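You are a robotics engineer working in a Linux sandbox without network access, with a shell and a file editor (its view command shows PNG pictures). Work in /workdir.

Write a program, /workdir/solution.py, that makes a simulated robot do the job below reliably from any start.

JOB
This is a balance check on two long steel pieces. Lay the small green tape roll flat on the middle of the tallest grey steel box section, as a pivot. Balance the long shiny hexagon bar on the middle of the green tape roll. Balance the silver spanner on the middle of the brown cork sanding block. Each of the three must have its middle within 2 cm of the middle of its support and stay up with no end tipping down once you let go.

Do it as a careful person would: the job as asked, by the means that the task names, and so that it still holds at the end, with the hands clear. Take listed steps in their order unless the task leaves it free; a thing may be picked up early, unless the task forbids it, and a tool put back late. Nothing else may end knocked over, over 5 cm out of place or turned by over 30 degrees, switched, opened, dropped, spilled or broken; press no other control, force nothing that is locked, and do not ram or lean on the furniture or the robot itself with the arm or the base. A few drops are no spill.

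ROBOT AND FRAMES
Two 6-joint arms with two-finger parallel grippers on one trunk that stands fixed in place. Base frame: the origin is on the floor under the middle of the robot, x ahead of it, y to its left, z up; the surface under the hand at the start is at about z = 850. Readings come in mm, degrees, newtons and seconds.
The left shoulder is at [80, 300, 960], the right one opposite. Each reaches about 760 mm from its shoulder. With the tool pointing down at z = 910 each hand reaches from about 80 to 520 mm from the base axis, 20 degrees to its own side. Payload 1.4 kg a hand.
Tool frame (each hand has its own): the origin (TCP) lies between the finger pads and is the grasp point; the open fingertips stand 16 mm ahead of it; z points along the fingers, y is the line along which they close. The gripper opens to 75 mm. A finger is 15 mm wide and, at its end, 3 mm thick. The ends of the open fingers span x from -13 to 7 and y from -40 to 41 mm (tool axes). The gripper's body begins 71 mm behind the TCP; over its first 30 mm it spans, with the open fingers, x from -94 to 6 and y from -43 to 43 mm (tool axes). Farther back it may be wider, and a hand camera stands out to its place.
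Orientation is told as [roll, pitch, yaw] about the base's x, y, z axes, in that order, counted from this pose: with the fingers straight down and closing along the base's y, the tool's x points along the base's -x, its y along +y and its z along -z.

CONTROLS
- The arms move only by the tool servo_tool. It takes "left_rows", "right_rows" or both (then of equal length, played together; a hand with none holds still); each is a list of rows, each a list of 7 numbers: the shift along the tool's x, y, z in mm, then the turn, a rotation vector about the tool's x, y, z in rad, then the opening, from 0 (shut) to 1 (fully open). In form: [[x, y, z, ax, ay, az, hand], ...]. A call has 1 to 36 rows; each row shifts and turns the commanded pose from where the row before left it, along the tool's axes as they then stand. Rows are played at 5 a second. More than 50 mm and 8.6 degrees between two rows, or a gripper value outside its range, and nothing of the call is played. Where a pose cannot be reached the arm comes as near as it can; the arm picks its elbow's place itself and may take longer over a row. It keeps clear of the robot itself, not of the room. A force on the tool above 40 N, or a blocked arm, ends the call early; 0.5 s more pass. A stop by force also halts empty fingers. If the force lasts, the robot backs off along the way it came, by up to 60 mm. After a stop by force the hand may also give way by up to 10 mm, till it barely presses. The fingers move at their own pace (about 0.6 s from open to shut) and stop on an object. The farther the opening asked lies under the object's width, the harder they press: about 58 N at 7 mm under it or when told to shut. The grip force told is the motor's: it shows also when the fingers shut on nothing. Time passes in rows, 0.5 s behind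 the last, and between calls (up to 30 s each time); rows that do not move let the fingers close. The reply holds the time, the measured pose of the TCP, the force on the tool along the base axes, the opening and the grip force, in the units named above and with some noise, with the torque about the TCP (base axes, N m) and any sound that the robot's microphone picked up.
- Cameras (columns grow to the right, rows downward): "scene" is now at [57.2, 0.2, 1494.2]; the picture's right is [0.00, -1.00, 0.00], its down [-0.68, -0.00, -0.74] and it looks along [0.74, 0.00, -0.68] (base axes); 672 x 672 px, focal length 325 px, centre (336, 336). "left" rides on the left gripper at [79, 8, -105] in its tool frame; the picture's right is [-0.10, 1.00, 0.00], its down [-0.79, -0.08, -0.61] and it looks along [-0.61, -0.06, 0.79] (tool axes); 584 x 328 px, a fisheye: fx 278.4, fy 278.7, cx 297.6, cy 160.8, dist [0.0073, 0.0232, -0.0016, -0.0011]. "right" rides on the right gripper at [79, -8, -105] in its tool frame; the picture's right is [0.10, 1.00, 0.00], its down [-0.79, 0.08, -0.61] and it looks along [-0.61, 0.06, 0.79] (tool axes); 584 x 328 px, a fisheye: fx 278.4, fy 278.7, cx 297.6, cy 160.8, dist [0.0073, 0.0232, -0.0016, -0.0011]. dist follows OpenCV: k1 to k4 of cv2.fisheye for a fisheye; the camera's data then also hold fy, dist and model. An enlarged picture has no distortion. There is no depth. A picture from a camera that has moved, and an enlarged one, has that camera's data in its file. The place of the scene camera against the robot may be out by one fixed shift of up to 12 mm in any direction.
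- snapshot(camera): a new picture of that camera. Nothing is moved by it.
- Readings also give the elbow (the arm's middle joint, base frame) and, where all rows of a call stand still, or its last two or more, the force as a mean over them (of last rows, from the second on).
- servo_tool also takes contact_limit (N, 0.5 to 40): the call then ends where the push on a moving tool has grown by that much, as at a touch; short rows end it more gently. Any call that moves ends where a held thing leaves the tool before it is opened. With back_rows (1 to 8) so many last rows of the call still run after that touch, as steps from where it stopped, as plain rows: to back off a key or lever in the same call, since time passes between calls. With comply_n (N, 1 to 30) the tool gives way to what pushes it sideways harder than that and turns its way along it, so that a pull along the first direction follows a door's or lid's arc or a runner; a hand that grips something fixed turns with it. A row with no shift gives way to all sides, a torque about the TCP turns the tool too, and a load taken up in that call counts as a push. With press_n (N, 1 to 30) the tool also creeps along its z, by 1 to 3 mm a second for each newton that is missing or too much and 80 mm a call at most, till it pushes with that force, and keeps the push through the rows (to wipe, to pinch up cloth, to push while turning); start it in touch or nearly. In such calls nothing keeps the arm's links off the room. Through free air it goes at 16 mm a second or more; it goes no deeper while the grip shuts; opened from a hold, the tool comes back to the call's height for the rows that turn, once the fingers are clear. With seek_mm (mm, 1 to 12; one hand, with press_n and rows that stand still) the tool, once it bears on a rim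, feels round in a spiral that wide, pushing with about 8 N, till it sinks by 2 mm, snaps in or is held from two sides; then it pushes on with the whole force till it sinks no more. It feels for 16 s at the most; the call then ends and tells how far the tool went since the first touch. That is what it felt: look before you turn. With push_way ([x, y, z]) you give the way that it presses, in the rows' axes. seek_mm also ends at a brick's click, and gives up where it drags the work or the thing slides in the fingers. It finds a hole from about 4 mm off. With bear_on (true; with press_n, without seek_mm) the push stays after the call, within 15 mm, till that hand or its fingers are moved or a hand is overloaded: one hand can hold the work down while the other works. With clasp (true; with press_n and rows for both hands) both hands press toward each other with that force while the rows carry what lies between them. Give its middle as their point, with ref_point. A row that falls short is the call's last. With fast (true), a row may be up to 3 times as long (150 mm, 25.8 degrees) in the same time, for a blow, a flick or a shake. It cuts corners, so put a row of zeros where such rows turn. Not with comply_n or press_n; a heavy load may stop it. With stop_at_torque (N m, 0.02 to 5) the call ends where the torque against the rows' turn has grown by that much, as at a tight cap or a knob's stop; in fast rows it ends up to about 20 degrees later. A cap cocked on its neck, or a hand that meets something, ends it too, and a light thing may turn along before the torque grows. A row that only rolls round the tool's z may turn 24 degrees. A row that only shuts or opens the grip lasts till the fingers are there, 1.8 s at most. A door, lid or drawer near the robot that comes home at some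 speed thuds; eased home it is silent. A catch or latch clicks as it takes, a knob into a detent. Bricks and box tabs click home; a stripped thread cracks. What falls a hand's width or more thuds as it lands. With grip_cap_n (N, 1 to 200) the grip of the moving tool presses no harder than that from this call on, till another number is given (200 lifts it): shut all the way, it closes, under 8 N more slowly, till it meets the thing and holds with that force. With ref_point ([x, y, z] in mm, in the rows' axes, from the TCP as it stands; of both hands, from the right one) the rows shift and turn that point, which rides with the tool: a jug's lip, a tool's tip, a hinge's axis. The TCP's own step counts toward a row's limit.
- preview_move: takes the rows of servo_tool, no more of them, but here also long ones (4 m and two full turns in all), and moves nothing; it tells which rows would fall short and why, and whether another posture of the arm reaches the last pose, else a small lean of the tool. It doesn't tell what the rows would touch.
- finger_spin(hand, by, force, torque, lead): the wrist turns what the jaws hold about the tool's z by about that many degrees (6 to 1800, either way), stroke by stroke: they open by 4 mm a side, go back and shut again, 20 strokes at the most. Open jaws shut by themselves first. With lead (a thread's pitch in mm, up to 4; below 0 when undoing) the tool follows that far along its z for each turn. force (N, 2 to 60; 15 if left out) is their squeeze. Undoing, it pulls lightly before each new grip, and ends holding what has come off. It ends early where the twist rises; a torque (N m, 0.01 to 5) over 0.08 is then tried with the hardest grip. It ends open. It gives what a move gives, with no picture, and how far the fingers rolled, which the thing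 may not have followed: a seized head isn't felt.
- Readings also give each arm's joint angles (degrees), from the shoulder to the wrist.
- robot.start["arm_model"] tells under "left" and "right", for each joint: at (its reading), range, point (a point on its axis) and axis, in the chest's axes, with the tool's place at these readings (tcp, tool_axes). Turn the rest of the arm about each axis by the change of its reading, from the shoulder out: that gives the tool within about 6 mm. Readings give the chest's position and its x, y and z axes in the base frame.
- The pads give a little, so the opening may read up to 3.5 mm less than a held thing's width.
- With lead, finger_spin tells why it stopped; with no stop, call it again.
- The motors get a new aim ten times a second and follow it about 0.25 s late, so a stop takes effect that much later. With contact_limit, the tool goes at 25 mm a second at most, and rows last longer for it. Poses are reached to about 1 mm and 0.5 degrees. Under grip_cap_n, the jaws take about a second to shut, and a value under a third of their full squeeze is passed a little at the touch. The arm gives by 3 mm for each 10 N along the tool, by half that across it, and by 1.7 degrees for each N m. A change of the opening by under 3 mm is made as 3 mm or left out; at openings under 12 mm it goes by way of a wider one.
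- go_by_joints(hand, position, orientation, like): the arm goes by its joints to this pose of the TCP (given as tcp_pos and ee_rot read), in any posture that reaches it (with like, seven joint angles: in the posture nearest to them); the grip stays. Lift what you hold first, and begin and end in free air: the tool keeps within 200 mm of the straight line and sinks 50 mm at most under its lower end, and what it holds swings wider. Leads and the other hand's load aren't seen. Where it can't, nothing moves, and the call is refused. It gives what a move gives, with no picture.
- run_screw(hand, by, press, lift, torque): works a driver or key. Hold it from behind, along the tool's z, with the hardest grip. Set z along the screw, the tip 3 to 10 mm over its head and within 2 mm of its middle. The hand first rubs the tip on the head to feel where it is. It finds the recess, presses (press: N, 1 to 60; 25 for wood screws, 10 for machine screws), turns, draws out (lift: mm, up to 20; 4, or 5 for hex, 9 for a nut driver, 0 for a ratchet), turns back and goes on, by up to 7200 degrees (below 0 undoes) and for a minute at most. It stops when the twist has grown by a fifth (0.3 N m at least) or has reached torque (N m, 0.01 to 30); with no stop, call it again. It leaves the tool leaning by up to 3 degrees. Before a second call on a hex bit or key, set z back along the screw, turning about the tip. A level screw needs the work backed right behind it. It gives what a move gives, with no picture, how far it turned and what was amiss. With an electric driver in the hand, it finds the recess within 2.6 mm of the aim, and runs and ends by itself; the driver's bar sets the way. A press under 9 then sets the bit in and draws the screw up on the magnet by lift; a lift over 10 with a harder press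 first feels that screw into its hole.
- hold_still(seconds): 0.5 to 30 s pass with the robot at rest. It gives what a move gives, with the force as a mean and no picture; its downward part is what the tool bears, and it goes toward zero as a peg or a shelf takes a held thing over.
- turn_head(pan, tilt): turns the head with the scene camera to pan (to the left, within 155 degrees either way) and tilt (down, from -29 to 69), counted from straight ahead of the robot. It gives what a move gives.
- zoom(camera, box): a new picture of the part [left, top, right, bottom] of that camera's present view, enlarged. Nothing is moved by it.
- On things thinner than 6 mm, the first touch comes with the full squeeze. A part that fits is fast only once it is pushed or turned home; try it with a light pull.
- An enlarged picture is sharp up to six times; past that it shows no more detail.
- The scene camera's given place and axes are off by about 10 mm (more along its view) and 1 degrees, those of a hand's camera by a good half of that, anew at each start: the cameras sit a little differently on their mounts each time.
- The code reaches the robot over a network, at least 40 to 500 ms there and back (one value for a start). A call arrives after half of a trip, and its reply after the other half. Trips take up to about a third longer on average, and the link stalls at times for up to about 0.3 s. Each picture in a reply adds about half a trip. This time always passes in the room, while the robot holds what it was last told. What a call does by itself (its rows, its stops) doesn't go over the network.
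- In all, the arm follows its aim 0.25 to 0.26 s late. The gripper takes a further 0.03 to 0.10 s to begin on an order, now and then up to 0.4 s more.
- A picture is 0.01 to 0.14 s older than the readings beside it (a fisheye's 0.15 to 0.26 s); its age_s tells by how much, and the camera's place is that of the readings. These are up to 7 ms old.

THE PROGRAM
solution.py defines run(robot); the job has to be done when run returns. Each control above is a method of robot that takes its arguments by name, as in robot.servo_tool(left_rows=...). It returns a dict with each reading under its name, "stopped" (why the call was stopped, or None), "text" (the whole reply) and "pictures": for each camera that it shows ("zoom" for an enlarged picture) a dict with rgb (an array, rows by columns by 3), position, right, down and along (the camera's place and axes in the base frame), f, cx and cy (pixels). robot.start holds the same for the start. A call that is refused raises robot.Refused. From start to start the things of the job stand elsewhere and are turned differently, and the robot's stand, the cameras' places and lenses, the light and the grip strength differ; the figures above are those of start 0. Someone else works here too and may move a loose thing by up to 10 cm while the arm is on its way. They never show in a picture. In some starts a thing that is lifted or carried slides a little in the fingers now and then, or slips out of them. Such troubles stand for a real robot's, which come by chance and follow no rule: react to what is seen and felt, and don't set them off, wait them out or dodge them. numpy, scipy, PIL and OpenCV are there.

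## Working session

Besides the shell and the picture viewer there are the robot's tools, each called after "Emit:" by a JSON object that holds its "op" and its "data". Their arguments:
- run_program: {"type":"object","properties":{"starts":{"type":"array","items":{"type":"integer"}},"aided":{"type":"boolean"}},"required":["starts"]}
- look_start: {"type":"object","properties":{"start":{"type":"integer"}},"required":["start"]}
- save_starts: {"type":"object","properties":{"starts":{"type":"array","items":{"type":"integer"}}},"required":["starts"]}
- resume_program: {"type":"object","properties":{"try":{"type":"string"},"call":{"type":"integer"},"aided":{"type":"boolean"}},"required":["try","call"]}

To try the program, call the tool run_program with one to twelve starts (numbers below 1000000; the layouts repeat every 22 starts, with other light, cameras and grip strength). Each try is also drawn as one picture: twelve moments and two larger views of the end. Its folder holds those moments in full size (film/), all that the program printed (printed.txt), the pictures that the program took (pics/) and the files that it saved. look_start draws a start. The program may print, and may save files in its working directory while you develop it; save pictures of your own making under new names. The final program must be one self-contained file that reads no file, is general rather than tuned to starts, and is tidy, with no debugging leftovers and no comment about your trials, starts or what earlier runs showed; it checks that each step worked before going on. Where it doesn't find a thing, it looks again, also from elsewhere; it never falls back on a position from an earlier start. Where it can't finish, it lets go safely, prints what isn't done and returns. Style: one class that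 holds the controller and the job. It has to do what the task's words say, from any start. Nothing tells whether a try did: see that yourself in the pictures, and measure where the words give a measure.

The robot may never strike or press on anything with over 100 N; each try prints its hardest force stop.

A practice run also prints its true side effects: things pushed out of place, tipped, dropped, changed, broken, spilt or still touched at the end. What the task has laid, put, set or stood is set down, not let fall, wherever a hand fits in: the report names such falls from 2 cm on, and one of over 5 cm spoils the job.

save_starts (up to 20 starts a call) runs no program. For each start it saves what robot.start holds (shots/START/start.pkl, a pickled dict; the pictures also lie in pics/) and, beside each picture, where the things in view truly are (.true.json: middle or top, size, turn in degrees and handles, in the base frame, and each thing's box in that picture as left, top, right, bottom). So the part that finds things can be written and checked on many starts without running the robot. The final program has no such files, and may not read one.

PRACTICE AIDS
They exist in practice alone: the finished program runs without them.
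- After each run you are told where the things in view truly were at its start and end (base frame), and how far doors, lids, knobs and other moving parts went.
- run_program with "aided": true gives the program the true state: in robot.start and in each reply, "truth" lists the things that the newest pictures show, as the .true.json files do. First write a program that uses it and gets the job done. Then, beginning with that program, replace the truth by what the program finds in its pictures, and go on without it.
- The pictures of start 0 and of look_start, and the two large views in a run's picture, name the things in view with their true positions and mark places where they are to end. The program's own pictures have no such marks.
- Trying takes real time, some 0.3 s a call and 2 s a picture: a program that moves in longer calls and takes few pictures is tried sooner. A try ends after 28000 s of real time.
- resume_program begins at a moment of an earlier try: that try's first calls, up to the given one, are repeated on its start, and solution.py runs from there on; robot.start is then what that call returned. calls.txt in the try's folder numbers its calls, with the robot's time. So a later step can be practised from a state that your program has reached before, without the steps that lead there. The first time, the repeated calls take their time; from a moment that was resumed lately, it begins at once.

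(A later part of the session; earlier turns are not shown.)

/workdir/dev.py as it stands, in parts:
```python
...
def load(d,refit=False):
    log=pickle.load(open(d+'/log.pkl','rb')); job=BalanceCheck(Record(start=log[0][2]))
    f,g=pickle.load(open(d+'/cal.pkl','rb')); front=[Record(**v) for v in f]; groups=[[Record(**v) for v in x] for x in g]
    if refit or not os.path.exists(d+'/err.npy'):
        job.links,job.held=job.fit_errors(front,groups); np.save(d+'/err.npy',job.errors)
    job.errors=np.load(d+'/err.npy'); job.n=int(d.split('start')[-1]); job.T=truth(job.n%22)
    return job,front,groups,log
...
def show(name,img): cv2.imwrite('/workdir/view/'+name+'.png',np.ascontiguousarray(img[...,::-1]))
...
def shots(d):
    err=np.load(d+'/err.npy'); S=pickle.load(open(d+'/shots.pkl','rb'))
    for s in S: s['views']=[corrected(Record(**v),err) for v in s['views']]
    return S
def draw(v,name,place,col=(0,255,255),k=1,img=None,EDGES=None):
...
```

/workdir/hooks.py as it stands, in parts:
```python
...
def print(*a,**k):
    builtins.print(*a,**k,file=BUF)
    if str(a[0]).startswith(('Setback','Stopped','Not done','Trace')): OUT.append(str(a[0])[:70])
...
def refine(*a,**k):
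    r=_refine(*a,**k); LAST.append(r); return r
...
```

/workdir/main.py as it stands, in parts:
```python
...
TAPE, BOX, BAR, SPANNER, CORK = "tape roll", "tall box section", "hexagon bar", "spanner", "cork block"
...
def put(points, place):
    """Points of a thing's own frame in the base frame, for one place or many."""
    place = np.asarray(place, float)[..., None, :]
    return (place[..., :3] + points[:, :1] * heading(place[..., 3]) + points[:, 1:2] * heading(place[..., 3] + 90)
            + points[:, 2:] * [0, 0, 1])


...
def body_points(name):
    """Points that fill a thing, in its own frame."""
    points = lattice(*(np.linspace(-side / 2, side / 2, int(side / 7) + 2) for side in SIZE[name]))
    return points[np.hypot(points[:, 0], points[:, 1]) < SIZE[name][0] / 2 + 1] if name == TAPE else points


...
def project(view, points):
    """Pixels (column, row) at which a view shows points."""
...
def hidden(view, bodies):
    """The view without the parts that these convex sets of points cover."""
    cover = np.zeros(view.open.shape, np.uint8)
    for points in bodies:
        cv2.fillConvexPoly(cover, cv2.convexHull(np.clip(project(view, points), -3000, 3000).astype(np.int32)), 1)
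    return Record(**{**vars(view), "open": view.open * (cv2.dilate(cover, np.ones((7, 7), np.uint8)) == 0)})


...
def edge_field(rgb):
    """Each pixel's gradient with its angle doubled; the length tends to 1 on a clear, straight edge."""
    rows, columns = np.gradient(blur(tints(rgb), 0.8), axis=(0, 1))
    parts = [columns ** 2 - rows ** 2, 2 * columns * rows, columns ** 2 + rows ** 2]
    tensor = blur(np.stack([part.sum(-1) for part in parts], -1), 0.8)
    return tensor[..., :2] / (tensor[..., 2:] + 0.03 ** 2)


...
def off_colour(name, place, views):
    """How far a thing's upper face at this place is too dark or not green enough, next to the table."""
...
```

```bash
cd /workdir && cat > dev_log.py <<'EOF'
import pickle,sys,numpy as np
d,a,b,hand=sys.argv[1],int(sys.argv[2]),int(sys.argv[3]),sys.argv[4]
L=pickle.load(open(d+'/log.pkl','rb'))
want=sys.argv[5:] 
for i in range(a,b+1):
    n,k,r=L[i]
    rows=k.get(hand+'_rows')
    s=f"{i} {n[:6]} t={r.get('time')} "
    if rows: s+=f"n={len(rows)} sum={np.round(np.sum(rows,0)[:3],1)} g={rows[-1][6]*75:.1f} "
    if hand+'_tcp_pos' in r: s+=f"{r[hand+'_tcp_pos']} {r[hand+'_ee_rot']} F={r[hand+'_contact_force']} o={r[hand+'_opening']} gf={r[hand+'_grasp_force']}"
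    if r.get('stopped'): s+=' STOP '+str(r['stopped'])
    for t in r.get('truth') or []:
        if any(w in t['name'] for w in want) and n in('snapshot','zoom','turn_head'): s+=f" [{t['name'][:8]} {t['centre']} tilt {t.get('tilt')}]"
    print(s)
EOF
python dev_log.py runs/013_start157 106 146 right 'insulating' 'tall box'
```

```text
106 snapsh t=None  [insulati [444.0, -292.0, 859.0] tilt 0] [tall box [598.0, -425.0, 890.0] tilt 0]
107 servo_ t=157.8 n=3 sum=[-13.5  -2.3  25.3] g=75.0 [440.3, -292.0, 901.5] [1.1, -34.4, -1.3] F=[-5.1, -0.1, -0.4] o=75.0 gf=0.1
108 servo_ t=159.1 n=3 sum=[ 4.7 -0.1  6.5] g=75.0 [444.9, -292.2, 897.6] [1.1, -35.2, -1.3] F=[-0.5, -0.5, 2.1] o=75.0 gf=0.0
109 servo_ t=160.4 n=3 sum=[ 7.4 -0.   4.6] g=75.0 [443.0, -291.9, 889.5] [1.5, -34.3, -1.2] F=[2.1, 0.6, 1.5] o=75.0 gf=0.0
110 servo_ t=161.5 n=2 sum=[ 4.1 -0.3  2.5] g=75.0 [440.0, -291.6, 884.3] [1.5, -34.1, -1.2] F=[-0.1, 1.2, 1.6] o=75.0 gf=0.2
111 servo_ t=162.3 n=1 sum=[ 1.4 -0.1  2.1] g=75.0 [440.3, -292.3, 882.1] [1.1, -34.0, -1.1] F=[0.3, -0.1, 3.9] o=75.0 gf=0.0
112 servo_ t=163.2 n=1 sum=[ 1.1 -0.   1.6] g=75.0 [439.7, -290.9, 880.1] [1.1, -34.0, -0.9] F=[-0.4, -1.1, 3.0] o=75.0 gf=0.0
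113 servo_ t=165.5 n=4 sum=[0. 0. 0.] g=0.0 [439.6, -291.5, 878.5] [1.1, -34.2, -1.0] F=[-0.7, 0.3, 1.5] o=60.5 gf=22.3
114 servo_ t=167.0 n=4 sum=[-20.2   0.6 -29.8] g=0.0 [434.9, -291.9, 904.8] [1.1, -32.7, -1.0] F=[0.1, -0.2, -3.2] o=60.5 gf=22.1
115 servo_ t=168.1 n=2 sum=[-8.9  0.9 -5.4] g=0.0 [439.3, -291.9, 913.7] [1.1, -33.9, -1.0] F=[2.1, 0.2, -2.0] o=60.5 gf=21.8
116 servo_ t=170.4 n=8 sum=[-64.    1.9 -95.3] g=0.0 [439.0, -291.2, 1028.2] [1.1, -34.4, -1.1] F=[-0.2, 0.0, -2.5] o=60.5 gf=22.4
117 servo_ t=173.5 n=12 sum=[-125.5 -107.6   82.9] g=0.0 [575.1, -415.3, 1039.9] [1.8, -35.4, -15.9] F=[-11.8, 2.7, -7.2] o=59.8 gf=22.0
118 servo_ t=174.8 n=3 sum=[26.1 -7.3 34.8] g=0.0 [571.5, -420.7, 984.5] [1.3, -32.6, -16.1] F=[1.6, -0.3, 0.2] o=59.8 gf=22.3
119 servo_ t=175.7 n=1 sum=[-7.8 -0.6 -8.4] g=0.0 [572.5, -421.0, 993.6] [1.4, -33.9, -16.1] F=[-0.7, 0.5, -2.2] o=59.8 gf=21.4
120 hold_s t=176.8 [572.5, -420.9, 993.7] [1.4, -34.0, -16.1] F=[1.8, -0.8, -0.6] o=59.8 gf=22.2
121 snapsh t=None  [insulati [577.0, -415.0, 970.0] tilt 1] [tall box [598.0, -425.0, 890.0] tilt 0]
122 servo_ t=178.6 n=3 sum=[-10.5  -2.9  22.3] g=0.0 [592.3, -430.5, 994.1] [1.3, -36.2, -16.1] F=[-12.4, 3.8, -6.0] o=59.8 gf=21.6
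123 servo_ t=179.7 n=2 sum=[7.8 0.9 9.4] g=0.0 [592.8, -430.1, 986.2] [1.2, -35.0, -16.1] F=[-1.5, 0.7, 0.3] o=59.8 gf=22.0
124 servo_ t=181.5 n=1 sum=[3.4 0.4 3.2] g=0.0 [590.8, -430.1, 974.7] [0.9, -33.8, -15.9] F=[4.4, -1.1, 2.8] o=59.8 gf=22.8
125 servo_ t=182.6 n=1 sum=[-4.7  1.  -4.7] g=0.0 [592.8, -429.9, 977.6] [1.0, -34.0, -15.9] F=[-0.1, 0.1, -0.1] o=59.8 gf=22.0
126 servo_ t=183.4 n=1 sum=[-1.6  0.3 -3.5] g=0.0 [592.3, -430.4, 977.8] [1.1, -34.0, -16.1] F=[-3.3, 1.0, -2.6] o=59.8 gf=22.2
127 servo_ t=184.3 n=1 sum=[-1.7  0.9 -3.1] g=0.0 [592.7, -429.5, 977.1] [1.0, -34.1, -15.9] F=[-6.9, 1.1, -4.0] o=59.8 gf=21.6
128 servo_ t=185.2 n=1 sum=[-2.  -0.1 -3.8] g=0.0 [592.3, -429.4, 979.7] [1.1, -34.5, -15.9] F=[3.2, -1.1, -0.4] o=59.8 gf=22.4
129 servo_ t=186.5 n=3 sum=[ 4.6 -0.2  6.5] g=0.0 [591.2, -429.5, 972.0] [1.0, -34.2, -15.9] F=[6.0, -1.3, 1.4] o=59.8 gf=21.8
130 servo_ t=187.6 n=2 sum=[2.3 0.1 4.8] g=0.0 [591.3, -428.8, 967.4] [1.0, -34.3, -15.8] F=[6.5, -2.4, 2.1] o=59.8 gf=21.3
131 servo_ t=188.4 n=1 sum=[ 1.  -0.4  3. ] g=0.0 [592.3, -429.9, 964.2] [1.2, -34.4, -15.9] F=[7.2, -2.2, 1.4] o=59.8 gf=22.2
132 servo_ t=189.3 n=1 sum=[ 1.4 -0.   2.1] g=0.0 [593.1, -430.0, 963.4] [1.2, -34.6, -15.9] F=[8.4, -0.8, 2.5] o=59.8 gf=21.8
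133 servo_ t=190.3 n=1 sum=[ 1.4 -0.   2.1] g=0.0 [593.8, -430.0, 962.7] [1.3, -35.1, -15.9] F=[5.5, -0.4, 1.1] o=59.8 gf=21.9
134 servo_ t=191.2 n=1 sum=[ 1.4 -0.   2. ] g=0.0 [594.0, -429.9, 962.6] [1.1, -35.1, -15.9] F=[7.8, -2.5, 2.8] o=59.8 gf=22.1
135 servo_ t=192.1 n=1 sum=[ 1.4 -0.   2. ] g=0.0 [594.0, -429.7, 962.6] [1.1, -35.2, -15.9] F=[7.3, -2.1, 4.9] o=59.8 gf=21.4
136 servo_ t=193.0 n=1 sum=[ 1.4 -0.   2. ] g=0.0 [594.0, -429.7, 962.5] [1.1, -35.4, -15.9] F=[6.5, -1.4, 5.1] o=59.8 gf=21.8
137 servo_ t=194.9 n=1 sum=[-2.3  0.1 -3.3] g=0.0 [593.2, -429.5, 972.4] [1.3, -35.6, -16.0] F=[-11.8, 2.7, -4.6] o=59.8 gf=22.0
138 servo_ t=196.4 n=4 sum=[0. 0. 0.] g=60.8 [593.3, -429.8, 973.0] [1.2, -35.7, -15.9] F=[-5.6, 1.0, -2.7] o=62.0 gf=0.1
139 servo_ t=197.8 n=4 sum=[0. 0. 0.] g=64.3 [593.3, -429.8, 973.1] [1.2, -35.7, -15.9] F=[-3.6, 0.9, -1.4] o=64.9 gf=0.1
140 servo_ t=199.3 n=4 sum=[0. 0. 0.] g=67.8 [593.3, -429.8, 973.1] [1.2, -35.7, -15.9] F=[-4.3, 1.1, -2.2] o=68.0 gf=0.1
141 servo_ t=200.8 n=4 sum=[0. 0. 0.] g=71.8 [593.3, -429.8, 973.1] [1.2, -35.7, -15.9] F=[-4.1, 2.2, -1.4] o=71.9 gf=0.1
142 servo_ t=202.3 n=4 sum=[0. 0. 0.] g=75.0 [593.3, -429.8, 973.1] [1.2, -35.7, -15.9] F=[-4.2, 1.9, -1.5] o=75.0 gf=0.0
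143 servo_ t=204.2 n=6 sum=[-23.3   0.7 -32.5] g=75.0 [594.4, -431.3, 1017.0] [1.5, -36.5, -16.4] F=[-1.8, -0.1, -0.8] o=75.0 gf=0.0
144 servo_ t=205.3 n=2 sum=[ 48.2  -1.7 -35.7] g=75.0 [538.1, -416.3, 1017.1] [1.1, -36.0, -15.9] F=[8.0, -1.3, 4.7] o=75.0 gf=0.2
145 servo_ t=208.6 n=13 sum=[ 200.5 -359.4 -110.9] g=75.0 [158.7, -547.4, 1015.1] [0.3, -19.5, -70.1] F=[2.2, -4.1, 2.8] o=75.0 gf=0.1
146 zoom t=None  [insulati [597.0, -424.0, 939.0] tilt 0] [tall box [598.0, -425.0, 890.0] tilt 0]
```

```bash
cd /workdir && cat > dev_rel.py <<'EOF'
import pickle,sys,numpy as np,glob
for d in sorted(sum([glob.glob('runs/'+p+'*') for p in sys.argv[1:]],[])):
    L=pickle.load(open(d+'/log.pkl','rb'))
    T={}
    for i,(n,k,r) in enumerate(L):
        for t in r.get('truth') or []: T[t['name']]=t
        for hand in ('left','right'):
            rows=k.get(hand+'_rows')
            if rows and rows[-1][6]>0 and not np.any(np.array(rows)[:,:6]) and L[i-1][1].get(hand+'_rows') and L[i-1][1][hand+'_rows'][-1][6]==0 and L[i-1][2][hand+'_opening']>5:
                j=i-1
                while L[j][1].get('tag')!='lower': j-=1
                P=lambda j:np.array(L[j][2][hand+'_tcp_pos']); F=lambda j:L[j][2][hand+'_contact_force'][2]
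                e=i
                while not np.any(np.array(L[e+1][1][hand+'_rows'])[:,:6]): e+=1
                w=L[i-1][2][hand+'_opening']; name='tape' if w>50 else 'span' if P(j)[2]<920 and w<12.9 else 'bar'
                sup={'tape':'tall box section','bar':'insulating tape','span':'sanding block'}[name]; me={'tape':'insulating tape','bar':'hexagon bar','span':'spanner'}[name]
                before=T[sup]['centre']; T2={}
                for q in range(e,len(L)):
                    if L[q][0]=='zoom':
                        for t in L[q][2].get('truth') or []: T2.setdefault(t['name'],t)
                    if sup in T2 and me in T2: break
                if sup not in T2 or me not in T2: continue
                print(d[5:],name,i,'Fz',F(j),'ease',np.round(P(i-1)-P(j),1),F(i-1),'open',np.round(P(e)-P(i-1),1),F(e),'sup moved',np.subtract(T2[sup]['centre'],before)[:2],round(T2[sup]['yaw']-T[sup]['yaw']),'off',np.subtract(T2[me]['centre'],T2[sup]['centre'])[:2])
EOF
python dev_rel.py 012 013
```

```text
012_start124 tape 105 Fz 6.0 ease [ 0.   0.1 -0.1] 0.2 open [-0.1  0.2 -0.3] 3.2 sup moved [0. 0.] 0 off [ 2. -1.]
012_start124 bar 152 Fz 4.8 ease [0.  0.  0.2] -0.3 open [8.2 0.1 8.8] -0.5 sup moved [0. 0.] 0 off [4. 1.]
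012_start124 span 200 Fz 1.3 ease [-0.4 -0.1  0.2] -1.8 open [1.  1.3 0.5] 1.3 sup moved [0. 0.] 0 off [ 5. -1.]
012_start125 tape 105 Fz 5.4 ease [0.1 0.2 0.1] 2.1 open [-1.6  0.2 -0.8] -0.8 sup moved [0. 0.] 0 off [ 5. -4.]
012_start125 bar 150 Fz 2.5 ease [0.  0.2 0. ] -2.4 open [ 2.8 -2.4  5.2] -0.8 sup moved [0. 0.] 0 off [ 5. -9.]
012_start125 span 197 Fz 4.2 ease [0.  0.1 0.2] 3.7 open [0.1 0.2 0.2] 1.4 sup moved [0. 0.] 0 off [4. 2.]
013_start126 tape 108 Fz 6.5 ease [ 0.3 -0.6  0.4] 0.3 open [ 2.1  0.1 -6.2] 1.0 sup moved [0. 0.] 0 off [1. 0.]
013_start126 bar 159 Fz 0.8 ease [-0.1  0.2  0. ] 0.3 open [ 8.   1.8 16.5] -0.2 sup moved [0. 0.] 0 off [-3.  1.]
013_start126 span 230 Fz 4.5 ease [-0.1  0.8  0.2] -0.2 open [1.5 0.2 0.3] 2.4 sup moved [ 2. -8.] 1 off [3. 1.]
013_start127 tape 106 Fz 3.5 ease [0.  0.1 0.2] 2.8 open [-0.2  0.2 -0.5] 1.5 sup moved [0. 0.] 0 off [1. 2.]
013_start127 bar 154 Fz 5.9 ease [ 0.  -0.2  0.2] 2.4 open [5.4 2.6 1.1] 1.3 sup moved [0. 0.] 0 off [2. 6.]
013_start127 span 201 Fz 7.1 ease [0.1 0.  0.3] 4.7 open [ 2.4 -1.1  0. ] 1.3 sup moved [-2. -8.] 2 off [ 9. -2.]
013_start128 tape 107 Fz 3.1 ease [-0.1 -0.1  0.3] 1.7 open [-2.9 -1.6 -2.2] -1.4 sup moved [0. 0.] 0 off [1. 4.]
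013_start128 bar 155 Fz 4.1 ease [-0.3 -0.6  0.3] 0.8 open [ 5.5 -2.5  4.7] 0.4 sup moved [0. 0.] 0 off [-60. 128.]
013_start128 bar 198 Fz -0.5 ease [ 0.  -0.2  0.2] -3.1 open [ 6.3  3.8 10. ] -1.3 sup moved [0. 0.] 0 off [5. 3.]
013_start128 span 246 Fz 7.0 ease [ 0.1 -0.5  0.4] 4.5 open [3.3 2.8 0.2] 3.3 sup moved [ 1. -1.] 0 off [0. 2.]
013_start129 tape 118 Fz 6.0 ease [0.7 1.3 0. ] -1.2 open [-2.3  2.5 -4.8] 0.5 sup moved [0. 0.] 0 off [ 0. -4.]
013_start129 bar 159 Fz 1.2 ease [-1.8  1.2  0.2] -0.7 open [ 5.  -3.9 11.5] -1.8 sup moved [0. 0.] 0 off [ 0. -7.]
013_start129 span 206 Fz 6.4 ease [-0.2 -0.2  0.3] 2.9 open [ 2.  -1.8  0.4] -0.5 sup moved [-3.  6.] 0 off [3. 0.]
013_start130 tape 106 Fz 4.2 ease [-0.1 -0.2  0. ] -3.7 open [-0.6 -0.9  4.1] -1.1 sup moved [0. 0.] 0 off [1. 1.]
013_start130 bar 161 Fz 3.1 ease [-0.3  0.2 -0.2] -3.2 open [4.5 0.6 7.3] 2.4 sup moved [0. 0.] 0 off [3. 3.]
013_start130 span 207 Fz 6.5 ease [0.  0.1 0.4] 4.8 open [2.6 0.6 0.3] 2.5 sup moved [0. 0.] 0 off [1. 0.]
013_start131 tape 105 Fz 4.6 ease [ 0.  -0.1  0. ] -2.2 open [-0.1  1.2  0.1] 0.2 sup moved [0. 0.] 0 off [0. 4.]
013_start131 bar 148 Fz 4.4 ease [ 0.  -0.1  0. ] -1.6 open [4.6 1.6 3.6] -1.8 sup moved [0. 0.] 0 off [3. 6.]
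013_start131 span 196 Fz 6.0 ease [0.  0.2 0.2] 3.7 open [-0.6 -1.1  0.6] -1.0 sup moved [0. 1.] 0 off [3. 1.]
013_start132 tape 106 Fz 2.8 ease [ 0.1 -0.2  0.1] 0.2 open [0. 0. 0.] 1.3 sup moved [0. 0.] 0 off [4. 0.]
013_start132 bar 152 Fz 0.0 ease [-1.7 -0.3  0.3] -3.2 open [-0.5  0.2 -0.5] 0.6 sup moved [0. 0.] 0 off [7. 2.]
013_start132 span 233 Fz 3.4 ease [ 0.  -0.2  0.2] 1.0 open [ 0.6 -0.5 -0.2] 0.9 sup moved [0. 2.] 0 off [6. 1.]
013_start133 tape 105 Fz 6.0 ease [-0.1  0.1  0.2] 3.4 open [0.1 0.8 0. ] 0.2 sup moved [0. 0.] 0 off [3. 2.]
013_start133 bar 146 Fz 4.3 ease [-0.1  0.4  0.3] -1.2 open [ 8.6  0.4 -0.3] 2.3 sup moved [0. 0.] 0 off [-4.  3.]
013_start133 span 192 Fz 5.6 ease [ 0.  -0.3  0. ] 3.1 open [ 4.9  0.4 -0.6] 4.5 sup moved [ 1. -2.] 0 off [ 1. -1.]
013_start137 bar 94 Fz 0.7 ease [ 0.7 -2.1 22.4] 0.4 open [-0.3  0.3  0.1] 0.0 sup moved [0. 0.] 0 off [ -6. 144.]
013_start137 tape 131 Fz 8.8 ease [-0.2  0.6  0. ] 6.6 open [ -3.1  -0.2 -14.3] 4.9 sup moved [0. 0.] 0 off [-1.  4.]
013_start137 bar 177 Fz 4.0 ease [ 0.3 -1.   0.1] 0.6 open [6.5 2.2 4.4] -0.8 sup moved [0. 0.] 0 off [-5.  4.]
013_start137 span 251 Fz 0.8 ease [-0.1  0.   0.3] 1.5 open [ 5.4  1.  -0.6] 2.1 sup moved [-4.  3.] 2 off [7. 3.]
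013_start138 tape 106 Fz 6.1 ease [ 0.   0.3 -0.1] -1.2 open [ 0.7 -4.8  1.6] -0.7 sup moved [0. 0.] 0 off [ 5. -2.]
013_start138 bar 150 Fz 1.7 ease [-0.1  0.2  0.1] -2.1 open [5.2 2.1 7.2] -0.4 sup moved [0. 0.] 0 off [2. 4.]
013_start138 span 198 Fz 4.3 ease [0.  0.  0.4] 0.1 open [ 5.3 -1.4 -0.2] 3.3 sup moved [ 0. -2.] 0 off [ 2. -1.]
013_start143 tape 104 Fz 4.5 ease [ 0.  -0.3  0.1] 1.6 open [-0.5 -0.2 -0.3] -0.8 sup moved [0. 0.] 0 off [0. 3.]
013_start143 bar 153 Fz 3.0 ease [-0.5  0.4  0.2] -1.8 open [ 2.5 -3.7  9.6] 3.2 sup moved [0. 0.] 0 off [ 0. -9.]
013_start143 span 200 Fz 4.3 ease [-0.1  0.   0.3] 4.1 open [1.1 0.  0.1] 0.4 sup moved [0. 1.] 0 off [5. 3.]
013_start157 bar 92 Fz 2.4 ease [-2.4  1.4 25.9] -0.3 open [ 0.  -0.4  0. ] 1.0 sup moved [0. 0.] 0 off [232. 136.]
013_start157 tape 138 Fz 5.1 ease [-0.8  0.2  9.9] -4.6 open [ 0.1 -0.3  0.7] -1.5 sup moved [0. 0.] 0 off [-1.  1.]
013_start157 tape 176 Fz 7.9 ease [-0.2  0.2  0. ] 4.1 open [-0.8  0.2  0.2] -1.9 sup moved [0. 0.] 0 off [20. -3.]
013_start157 bar 251 Fz 1.6 ease [-0.5  0.2 -0.1] -7.0 open [ 7.  -2.5 16.4] -0.2 sup moved [0. 0.] 0 off [-4.  2.]
013_start157 span 328 Fz 4.0 ease [-0.3  0.1  0. ] 1.3 open [-0.4  0.9 -0.1] 5.6 sup moved [1. 0.] 0 off [1. 5.]
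```

```bash
cd /workdir && cat runs/013_start132/out.txt | head -70; cat > dev_132.py <<'EOF'
from dev import *
S=pickle.load(open('runs/013_start132/shots.pkl','rb'))
for i,s in enumerate(S): print(i,s['kind'],s['name'],s['call'],{k[:4]:np.round(v).tolist() for k,v in s['places'].items()})
EOF
OMP_NUM_THREADS=1 python dev_132.py
```

```text
held [263, 313, 176, 359, 306, 93, 334, 283, 135, 361, 212, 322, 292, 177, 187, 190, 2303, 2337]
  find tall True 0.68 err [1.0, -0.0, 0.0]
  find cork True 0.79 err [1.0, 1.0, 0.0]
  find tape True 0.94 err [1.0, 0.0, 0.0]
  find hexa True 0.86 err [2.0, 1.0, -0.0]
  find span True 0.70 err [0.0, 1.0, 0.0]
tape roll right tilt 33 shift 0 az 5 spot None call 75
   confirm tape True 0.93 shift [ 0.3 -1.2] err [ 1.5 -1.2] call 79
   confirm tape True 0.91 shift [ 0.2 -0. ] err [ 1.7 -1.2] call 83
   lower False [ 0.1 -0.1  0.3  0.   0. ] n 5 Fz [2.0, 1.9, 1.6, 2.8]
   confirm tall True 0.75 shift [-0.2 -2.1] err [ 1.2 -2.4] call 97
   inhand tape [-0.6  3.   0.1] 0 61.1
   lower True [ 3.  -0.7  0.3 -0.1  0.5] n 6 Fz [2.5, 2.4, 3.7, 2.8]
  find tall True 0.72 err [2.0, 0.0, 0.0]
  find cork True 0.79 err [1.0, 1.0, 0.0]
  find tape True 0.92 err [2.0, -0.0, 0.0]
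  find hexa True 0.86 err [2.0, 1.0, -0.0]
  find span True 0.70 err [0.0, 1.0, 0.0]
hexagon bar right tilt 39 shift 24 az 0 spot None call 116
   confirm hexa True 0.77 shift [ 0.5 -1.8] err [ 2.3 -0.9] call 121
   confirm hexa True 0.74 shift [ 0.5 -0.6] err [ 2.8 -1.4] call 125
   lower False [ 0.2  0.3 -2.5  0.2 -0.2] n 5 Fz [1.2, 0.7, 2.1, 2.4]
   confirm tape True 0.53 shift [-0.1 -0.6] err [ 1.9 -0.8] call 141
   inhand hexa [-2.4  0.5  0.7] 0 13.3
   lower True [ 7.8  0.2 -1.1  0.1  1.6] n 8 Fz [-0.1, 2.2, 1.3, 0.0]
  find tall True 0.74 err [1.0, -0.0, 0.0]
  find cork True 0.79 err [1.0, 1.0, 0.0]
  find tape True 0.88 err [3.0, -1.0, 0.0]
  find hexa True 0.88 err [130.0, -60.0, -98.0]
  find span True 0.70 err [-0.0, 0.0, 0.0]
Setback: no way was found to move the hexagon bar.
  find tall True 0.67 err [2.0, 0.0, 0.0]
  find cork True 0.79 err [1.0, 1.0, 0.0]
  find tape True 0.49 err [2.0, 0.0, 0.0]
  find hexa True 0.88 err [130.0, -60.0, -98.0]
  find span True 0.70 err [-0.0, 0.0, 0.0]
Setback: no way was found to move the hexagon bar.
  find tall True 0.67 err [1.0, -0.0, 0.0]
  find cork True 0.79 err [1.0, 1.0, 0.0]
  find tape True 0.65 err [91.0, -38.0, -80.0]
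  find hexa True 0.88 err [130.0, -60.0, -98.0]
  find span True 0.70 err [0.0, 1.0, 0.0]
Setback: no way was found to move the tape roll.
  find tall True 0.60 err [1.0, 0.0, 0.0]
  find cork True 0.79 err [1.0, 1.0, 0.0]
  find tape True 0.62 err [91.0, -38.0, -80.0]
  find hexa True 0.88 err [130.0, -60.0, -98.0]
  find span True 0.70 err [-0.0, 0.0, 0.0]
Setback: no way was found to move the tape roll.
  find tall True 0.60 err [1.0, -0.0, 0.0]
  find cork True 0.79 err [1.0, 1.0, 0.0]
  find tape True 0.65 err [91.0, -38.0, -80.0]
  find hexa True 0.88 err [130.0, -60.0, -98.0]
  find span True 0.70 err [0.0, 1.0, 0.0]
Setback: no way was found to move the tape roll.
  find tall True 0.60 err [1.0, -0.0, 0.0]
  find cork True 0.79 err [1.0, 1.0, 0.0]
  find tape True 0.65 err [91.0, -38.0, -80.0]
  find hexa True 0.88 err [130.0, -60.0, -98.0]
  find span True 0.70 err [0.0, 1.0, 0.0]
Setback: no way was found to move the tape roll.
  find tall True 0.60 err [1.0, -0.0, 0.0]
  find cork True 0.79 err [1.0, 1.0, 0.0]
  find tape True 0.64 err [91.0, -38.0, -80.0]
  find hexa True 0.88 err [130.0, -60.0, -98.0]
  find span True 0.70 err [0.0, 1.0, 0.0]
Setback: no way was found to move the tape roll.
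  find tall True 0.60 err [1.0, -0.0, 0.0]
  find cork True 0.79 err [1.0, 1.0, 0.0]
  find tape True 0.64 err [91.0, -38.0, -80.0]
0 scene None 75 {}
1 hand tape roll 79 {'tall': [607.0, -286.0, 890.0, -47.0], 'cork': [566.0, 409.0, 865.0, 64.0], 'tape': [459.0, -258.0, 860.0, 0.0], 'hexa': [580.0, 38.0, 858.0, -0.0], 'span': [616.0, 108.0, 854.0, 4.0]}
2 hand tape roll 83 {'tall': [607.0, -286.0, 890.0, -47.0], 'cork': [566.0, 409.0, 865.0, 64.0], 'tape': [460.0, -259.0, 860.0, 0.0], 'hexa': [580.0, 38.0, 858.0, -0.0], 'span': [616.0, 108.0, 854.0, 4.0]}
3 hand tall box section 97 {'tall': [607.0, -286.0, 890.0, -47.0], 'cork': [566.0, 409.0, 865.0, 64.0], 'hexa': [580.0, 38.0, 858.0, -0.0], 'span': [616.0, 108.0, 854.0, 4.0]}
4 scene None 116 {'tall': [606.0, -289.0, 890.0, -46.0], 'cork': [566.0, 409.0, 865.0, 64.0], 'hexa': [580.0, 38.0, 858.0, -0.0], 'span': [616.0, 108.0, 854.0, 4.0], 'tape': [610.0, -289.0, 940.0, -0.0]}
5 hand hexagon bar 121 {'tall': [607.0, -286.0, 890.0, -46.0], 'cork': [566.0, 409.0, 865.0, 64.0], 'hexa': [580.0, 38.0, 858.0, -0.0], 'span': [616.0, 108.0, 854.0, 4.0], 'tape': [611.0, -287.0, 940.0, -0.0]}
6 hand hexagon bar 125 {'tall': [607.0, -286.0, 890.0, -46.0], 'cork': [566.0, 409.0, 865.0, 64.0], 'hexa': [581.0, 36.0, 858.0, -0.0], 'span': [616.0, 108.0, 854.0, 4.0], 'tape': [611.0, -287.0, 940.0, -0.0]}
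7 hand tape roll 141 {'tall': [607.0, -286.0, 890.0, -46.0], 'cork': [566.0, 409.0, 865.0, 64.0], 'span': [616.0, 108.0, 854.0, 4.0], 'tape': [611.0, -287.0, 940.0, -0.0]}
8 scene None 165 {'tall': [607.0, -286.0, 890.0, -46.0], 'cork': [566.0, 409.0, 865.0, 64.0], 'span': [616.0, 108.0, 854.0, 4.0], 'tape': [611.0, -287.0, 940.0, -0.0], 'hexa': [617.0, -287.0, 957.0, -25.0]}
9 scene None 168 {'tall': [606.0, -287.0, 890.0, -46.0], 'cork': [566.0, 409.0, 865.0, 64.0], 'span': [615.0, 108.0, 854.0, 4.0], 'tape': [612.0, -288.0, 940.0, -0.0], 'hexa': [746.0, -346.0, 858.0, -23.0]}
10 scene None 171 {'tall': [607.0, -286.0, 890.0, -46.0], 'cork': [566.0, 409.0, 865.0, 64.0], 'span': [615.0, 108.0, 854.0, 4.0], 'tape': [611.0, -287.0, 940.0, -0.0], 'hexa': [746.0, -346.0, 858.0, -23.0]}
11 scene None 174 {'tall': [606.0, -287.0, 890.0, -46.0], 'cork': [566.0, 409.0, 865.0, 64.0], 'span': [616.0, 108.0, 854.0, 4.0], 'tape': [700.0, -325.0, 860.0, 0.0], 'hexa': [746.0, -346.0, 858.0, -23.0]}
12 scene None 177 {'tall': [606.0, -286.0, 890.0, -46.0], 'cork': [566.0, 409.0, 865.0, 64.0], 'span': [615.0, 108.0, 854.0, 4.0], 'tape': [700.0, -325.0, 860.0, 0.0], 'hexa': [746.0, -346.0, 858.0, -23.0]}
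13 scene None 180 {'tall': [606.0, -287.0, 890.0, -46.0], 'cork': [566.0, 409.0, 865.0, 64.0], 'span': [616.0, 108.0, 854.0, 4.0], 'tape': [700.0, -325.0, 860.0, 0.0], 'hexa': [746.0, -346.0, 858.0, -23.0]}
14 scene None 183 {'tall': [606.0, -287.0, 890.0, -46.0], 'cork': [566.0, 409.0, 865.0, 64.0], 'span': [616.0, 108.0, 854.0, 4.0], 'tape': [700.0, -325.0, 860.0, 0.0], 'hexa': [746.0, -346.0, 858.0, -23.0]}
15 scene None 186 {'tall': [606.0, -287.0, 890.0, -46.0], 'cork': [566.0, 409.0, 865.0, 64.0], 'span': [616.0, 108.0, 854.0, 4.0], 'tape': [700.0, -325.0, 860.0, 0.0], 'hexa': [746.0, -346.0, 858.0, -23.0]}
16 scene None 189 {'tall': [606.0, -287.0, 890.0, -46.0], 'cork': [566.0, 409.0, 865.0, 64.0], 'span': [616.0, 108.0, 854.0, 4.0], 'tape': [700.0, -325.0, 860.0, 0.0], 'hexa': [746.0, -346.0, 858.0, -23.0]}
17 hand spanner 194 {'tall': [606.0, -287.0, 890.0, -46.0], 'cork': [566.0, 409.0, 865.0, 64.0], 'span': [616.0, 108.0, 854.0, 4.0], 'tape': [700.0, -325.0, 860.0, 0.0], 'hexa': [746.0, -346.0, 858.0, -23.0]}
18 hand spanner 198 {'tall': [606.0, -287.0, 890.0, -46.0], 'cork': [566.0, 409.0, 865.0, 64.0], 'span': [617.0, 109.0, 854.0, 4.0], 'tape': [700.0, -325.0, 860.0, 0.0], 'hexa': [746.0, -346.0, 858.0, -23.0]}
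19 hand cork block 212 {'tall': [606.0, -287.0, 890.0, -46.0], 'cork': [566.0, 409.0, 865.0, 64.0], 'tape': [700.0, -325.0, 860.0, 0.0], 'hexa': [746.0, -346.0, 858.0, -23.0]}
20 scene None 244 {'tall': [606.0, -287.0, 890.0, -46.0], 'cork': [567.0, 411.0, 865.0, 63.0], 'tape': [700.0, -325.0, 860.0, 0.0], 'hexa': [746.0, -346.0, 858.0, -23.0], 'span': [574.0, 413.0, 883.0, 10.0]}
```

```bash
cd /workdir && cat >> dev.py <<'EOF'
def new_shots(d):
    S=pickle.load(open(d+'/shots.pkl','rb'))
    for s in S: s['views']=[Record(**dict(v,open=v['open'].astype(np.float32),edges=edge_field(v['rgb']))) for v in s['views']]
    return S
EOF
cat > dev_132.py <<'EOF'
from dev import *
S=new_shots('runs/013_start132'); s=S[8]; v=s['views'][0]
print(s['true'])
wrong=np.array([746,-346,857.5,-23.]); right=s['places'][BAR]
for p in (wrong,right):
    near=[put(body_points(o),at) for o,at in s['places'].items() if o!=BAR and at[2]>p[2] and np.linalg.norm(at[:3]-v.eye)<np.linalg.norm(p[:3]-v.eye)]
    for clear in (s['views'],[hidden(w,near) for w in s['views']]):
        q,sc=refine(BAR,p,clear); print(q,sc,off_colour(BAR,q,clear))
img=draw(v,BAR,wrong,(255,255,0),2); img=draw(v,BAR,refine(BAR,right,s['views'])[0],(0,255,255),2,img)
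c=project(v,right[:3])*2; c=c.astype(int)
raw=cv2.resize(v.rgb,None,fx=2,fy=2,interpolation=cv2.INTER_CUBIC)
a=(slice(max(c[1]-300,0),c[1]+300),slice(max(c[0]-300,0),c[0]+300))
show('a',np.hstack([raw[a],img[a]]))
EOF
OMP_NUM_THREADS=1 python dev_132.py
```

```text
{'tape roll': array([ 609.11155384, -287.27360117,  939.5       ,  124.98314768]), 'tall box section': array([ 605.10959862, -286.27186161,  890.        ,  -47.01685232]), 'hexagon bar': array([ 616.11607908, -285.27453647,  956.        ,  -24.01685232]), 'spanner': array([615.23117418, 107.9467725 , 854.5       ,   3.98314768]), 'cork block': array([ 565.29134342,  408.13020069,  865.        , -115.01685232])}
[ 719.02285076 -335.04609385  857.5         -24.54166667] 0.550891422822066 0.0
[ 746.  -346.   857.5  -23. ] 0.8751051455639711 0.0
[ 619.18859552 -284.74431804  956.74322304  -23.7167299 ] 0.5837766688325222 0.0
[ 619.18859552 -284.74431804  956.74322304  -23.7167299 ] 0.5837766688325222 0.0
```

View /workdir/view/a.png

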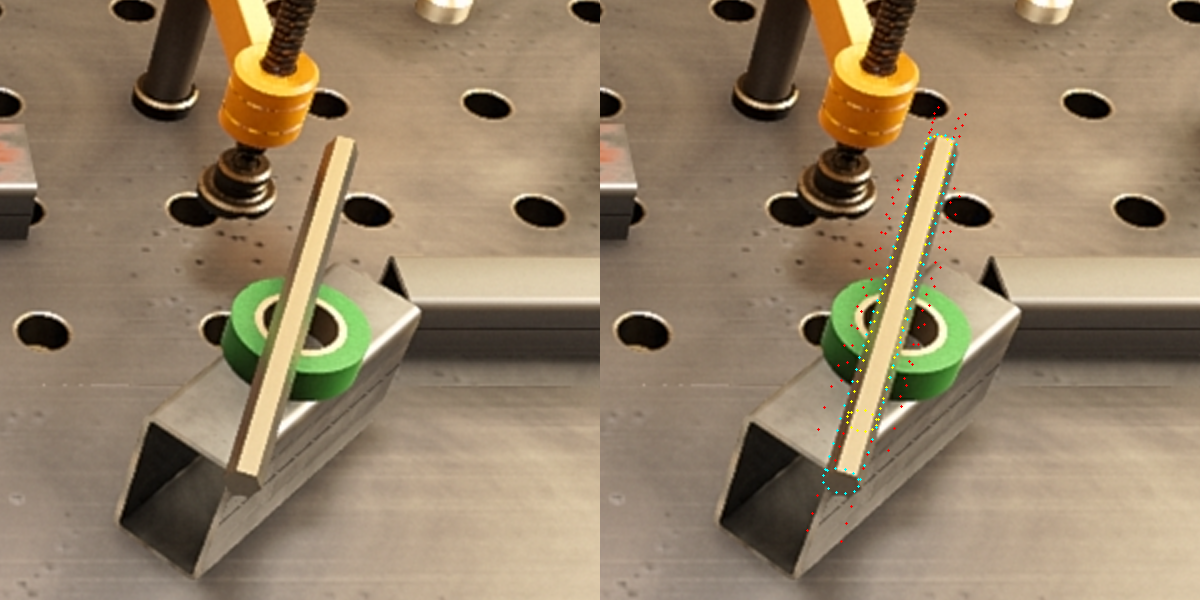

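```bash
cd /workdir && grep -H inhand runs/*/out.txt | sed 's/runs\///; s/\/out.txt:  *inhand//' | awk '{print}' | sort -k2,2 -s | head -130; ls runs | tr '\n' ' '
```

```text
012_start124 hexa [-2.6 -1.3  0.4] 1 13.4
012_start125 hexa [-1.8 -3.3 -1.4] 1 13.2
013_start126 hexa [-3.8  2.1 -0.8] 1 13.3
013_start127 hexa [-19.4 -41.4   1.3] 3 13.7
013_start128 hexa [ 0.3  5.2 -2. ] 29 15.1
013_start129 hexa [-1.8 -3.4 -4. ] 2 13.3
013_start130 hexa [-1.4  3.5 -1.2] 29 15.2
013_start131 hexa [-2.2  3.5  0.3] 1 13.2
013_start132 hexa [-2.4  0.5  0.7] 0 13.3
013_start133 hexa [-3.2  4.8  0.4] 1 13.6
013_start137 hexa [-3.4  3.2 -0.9] 0 13.3
013_start138 hexa [-2.4  3.8  0.9] 1 13.3
013_start143 hexa [-2.2 -4.4 -2.7] 5 13.5
013_start157 hexa [-0.7  3.  -2.1] 29 15.0
009_start112 hexagon bar [-2.7  4.1  1.5] 2 13.6
009_start112 hexagon bar [-3.   2.7  2.5] 1 13.3
009_start114 hexagon bar [-1.1  0.5  0.8] 1 13.7
009_start114 hexagon bar [-0.9  1.3  0.7] 1 13.7
010_start115 hexagon bar [-1.7  3.8 -0.5] 1 13.6
010_start115 hexagon bar [-1.5  2.7 -0.1] 1 13.6
010_start116 hexagon bar [-2.4  4.9 -0.2] 4 13.4
010_start116 hexagon bar [-1.7  5.4  1.5] 4 13.4
010_start117 hexagon bar [-0.3  3.8 -0.8] 1 13.5
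010_start117 hexagon bar [-0.4  4.6  0.4] 2 13.5
010_start118 hexagon bar [-2.   2.4  0.3] 2 13.3
010_start118 hexagon bar [-1.3  3.4 -0.8] 2 13.3
010_start119 hexagon bar [-2.1  4.1 -0.2] 4 13.6
010_start119 hexagon bar [-1.8  5.5  0.2] 2 13.6
010_start120 hexagon bar [1.4 0.5 3. ] 1 13.3
010_start120 hexagon bar [ 1.6 -0.6  3.6] 3 13.3
010_start121 hexagon bar [-3.1 -4.6  7.2] 29 14.8
010_start121 hexagon bar [-1.4 -4.9  8.4] 29 14.8
010_start122 hexagon bar [0.1 3.9 1.8] 3 13.4
010_start122 hexagon bar [6.8 3.7 1.1] 2 13.4
010_start123 hexagon bar [-0.7  1.1  0.2] 1 13.5
010_start123 hexagon bar [0.2 2.4 0.9] 1 13.5
010_start135 hexagon bar [-4.8 -0.8  4.7] 4 13.2
010_start135 hexagon bar [-5.5  1.   4.5] 1 13.2
012_start124 span [-2.6 -1.8 -0. ] 2 12.5
012_start125 span [-0.4 -2.6 -2.1] 1 12.2
013_start126 span [-0.9 -2.7  0. ] 0 12.5
013_start127 span [ 22.2 -52.1  -2. ] 2 12.2
013_start128 span [-0.6 -1.4 -1.3] 1 12.4
013_start129 span [-0.6 -3.1 -1.5] 1 12.2
013_start130 span [-1.4 -2.2 -1.5] 1 12.3
013_start131 span [-1.  -2.1 -0.5] 1 12.4
013_start132 span [-1.9 -2.7  0.2] 2 12.3
013_start133 span [-1.3 -3.   0.4] 1 12.4
013_start137 span [ 0.5  0.  -1. ] 1 12.2
013_start138 span [ 0.4 -2.8 -0.4] 2 12.5
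013_start143 span [-0.5 -1.7 -1. ] 2 12.5
013_start157 span [ 0.4  1.7 -2.6] 2 12.3
009_start112 spanner [ 0.1 -0.6  1.1] 0 12.5
009_start112 spanner [-0.3 -0.6  0.8] 2 12.5
009_start113 spanner [ 2.8  1.  -0.3] 2 12.4
009_start113 spanner [5.6 5.1 0.2] 2 12.4
009_start114 spanner [-0.8 -2.3 -0. ] 1 12.5
009_start114 spanner [-0.8 -0.3  0.4] 1 12.5
010_start115 spanner [-0.5 -1.8  1.1] 179 12.2
010_start115 spanner [ 0.4 -1.6  1.5] 179 12.2
010_start116 spanner [-1.3 -2.6  0.8] 2 12.3
010_start116 spanner [-1.6 -3.   0.2] 1 12.3
010_start117 spanner [-0.3  1.4  1.4] 2 12.3
010_start117 spanner [-1.3  2.4  2.1] 1 12.3
010_start118 spanner [ 0.  -1.5  0.8] 2 12.4
010_start118 spanner [ 0.2 -3.   0.9] 2 12.4
010_start119 spanner [-2.3 -0.3  4. ] 2 12.2
010_start119 spanner [-1.3  0.2  3.4] 2 12.2
010_start120 spanner [ 1.4 -0.5 -1.9] 3 12.5
010_start120 spanner [ 0.8  1.2 -2.2] 2 12.5
010_start121 spanner [ 0.1 -0.9 -0.7] 1 12.5
010_start121 spanner [ 0.2 -3.  -0.6] 2 12.5
010_start122 spanner [ 0.2 -2.5  0.4] 1 12.3
010_start122 spanner [ 0.1 -1.2  0.9] 2 12.3
010_start123 spanner [-1.3 -2.2  1.5] 0 12.5
010_start123 spanner [-0.2 -1.6  1.2] 1 12.5
010_start135 spanner [ 3.   0.1 -0.6] 2 12.3
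010_start135 spanner [ 2.7 -0.6  0.1] 2 12.3
009_start112 tape roll [-1.2  4.3 -0. ] 2 59.4
009_start112 tape roll [-1.2  2.7  0.7] 1 59.4
009_start113 tape roll [ 1.4 -1.3 -1.4] 1 59.5
009_start113 tape roll [ 5.3  2.1 -2.9] 0 59.5
009_start114 tape roll [-1.4  1.6  0.5] 1 60.1
009_start114 tape roll [-0.9  1.4  0.8] 1 60.1
010_start115 tape roll [-0.1  4.  -1.2] 1 59.8
010_start115 tape roll [-0.4  4.8 -1.3] 0 59.8
010_start116 tape roll [-1.7  3.9  1.4] 1 59.9
010_start116 tape roll [-1.6  3.2  1.6] 1 59.9
010_start117 tape roll [-0.4  4.5  1.4] 2 61.2
010_start117 tape roll [-0.5  5.4  1.2] 1 61.2
010_start118 tape roll [-1.1  4.2 -0.6] 1 60.4
010_start118 tape roll [-0.3  4.4 -0.3] 0 60.4
010_start119 tape roll [-2.4  3.8  1.3] 1 60.9
010_start119 tape roll [-1.4  6.   1.7] 1 60.9
010_start120 tape roll [ 2.4 -0.2  0.9] 5 59.4
010_start120 tape roll [ 3.3 -1.2  1.5] 3 59.4
010_start121 tape roll [-0.8  4.3  1.3] 1 61.2
010_start121 tape roll [-0.8  5.9  0.9] 0 61.2
010_start122 tape roll [ 1.   7.1 -1.5] 2 60.7
010_start122 tape roll [ 3.   5.9 -1.5] 0 60.7
010_start123 tape roll [-1.8  2.8  2.4] 1 59.3
010_start123 tape roll [-1.7  1.2  2.5] 1 59.3
010_start135 tape roll [ 1.9  0.4 -1.4] 1 60.9
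010_start135 tape roll [ 5.7  4.4 -1.8] 0 60.9
012_start124 tape [-0.3  1.3 -0.5] 1 61.2
012_start125 tape [-1.4 -5.6  0.9] 1 59.7
013_start126 tape [-5.2  2.9 -3.4] 5 59.4
013_start127 tape [-17.  -40.6  -0.1] 0 60.8
013_start128 tape [-2.3  6.6  0.8] 1 59.9
013_start129 tape [-3.6 -3.2 -0.2] 0 59.5
013_start130 tape [-2.6  6.   0.4] 0 60.3
013_start131 tape [-0.9  6.3  0.2] 1 60.8
013_start132 tape [-0.6  3.   0.1] 0 61.1
013_start133 tape [-0.8  5.2  0.7] 1 61.0
013_start137 tape [ -2.1   4.6 -11.3] 2 60.5
013_start138 tape [ 1.1  3.8 -0.9] 0 59.4
013_start143 tape [-4.1  5.9  1.1] 0 61.1
013_start157 tape [-3.3  3.  -1.6] 1 59.8
013_start157 tape [  9.3   0.8 -10.7] 1 59.2
003_start0 004_start0 005_start0 006_start0 007_start0 008_start110 008_start111 009_start112 009_start113 009_start114 010_start115 010_start116 010_start117 010_start118 010_start119 010_start120 010_start121 010_start122 010_start123 010_start135 011_start115 012_start124 012_start125 013_start126 013_start127 013_start128 013_start129 013_start130 013_start131 013_start132 013_start133 013_start137 013_start138 013_start143 013_start157 
```

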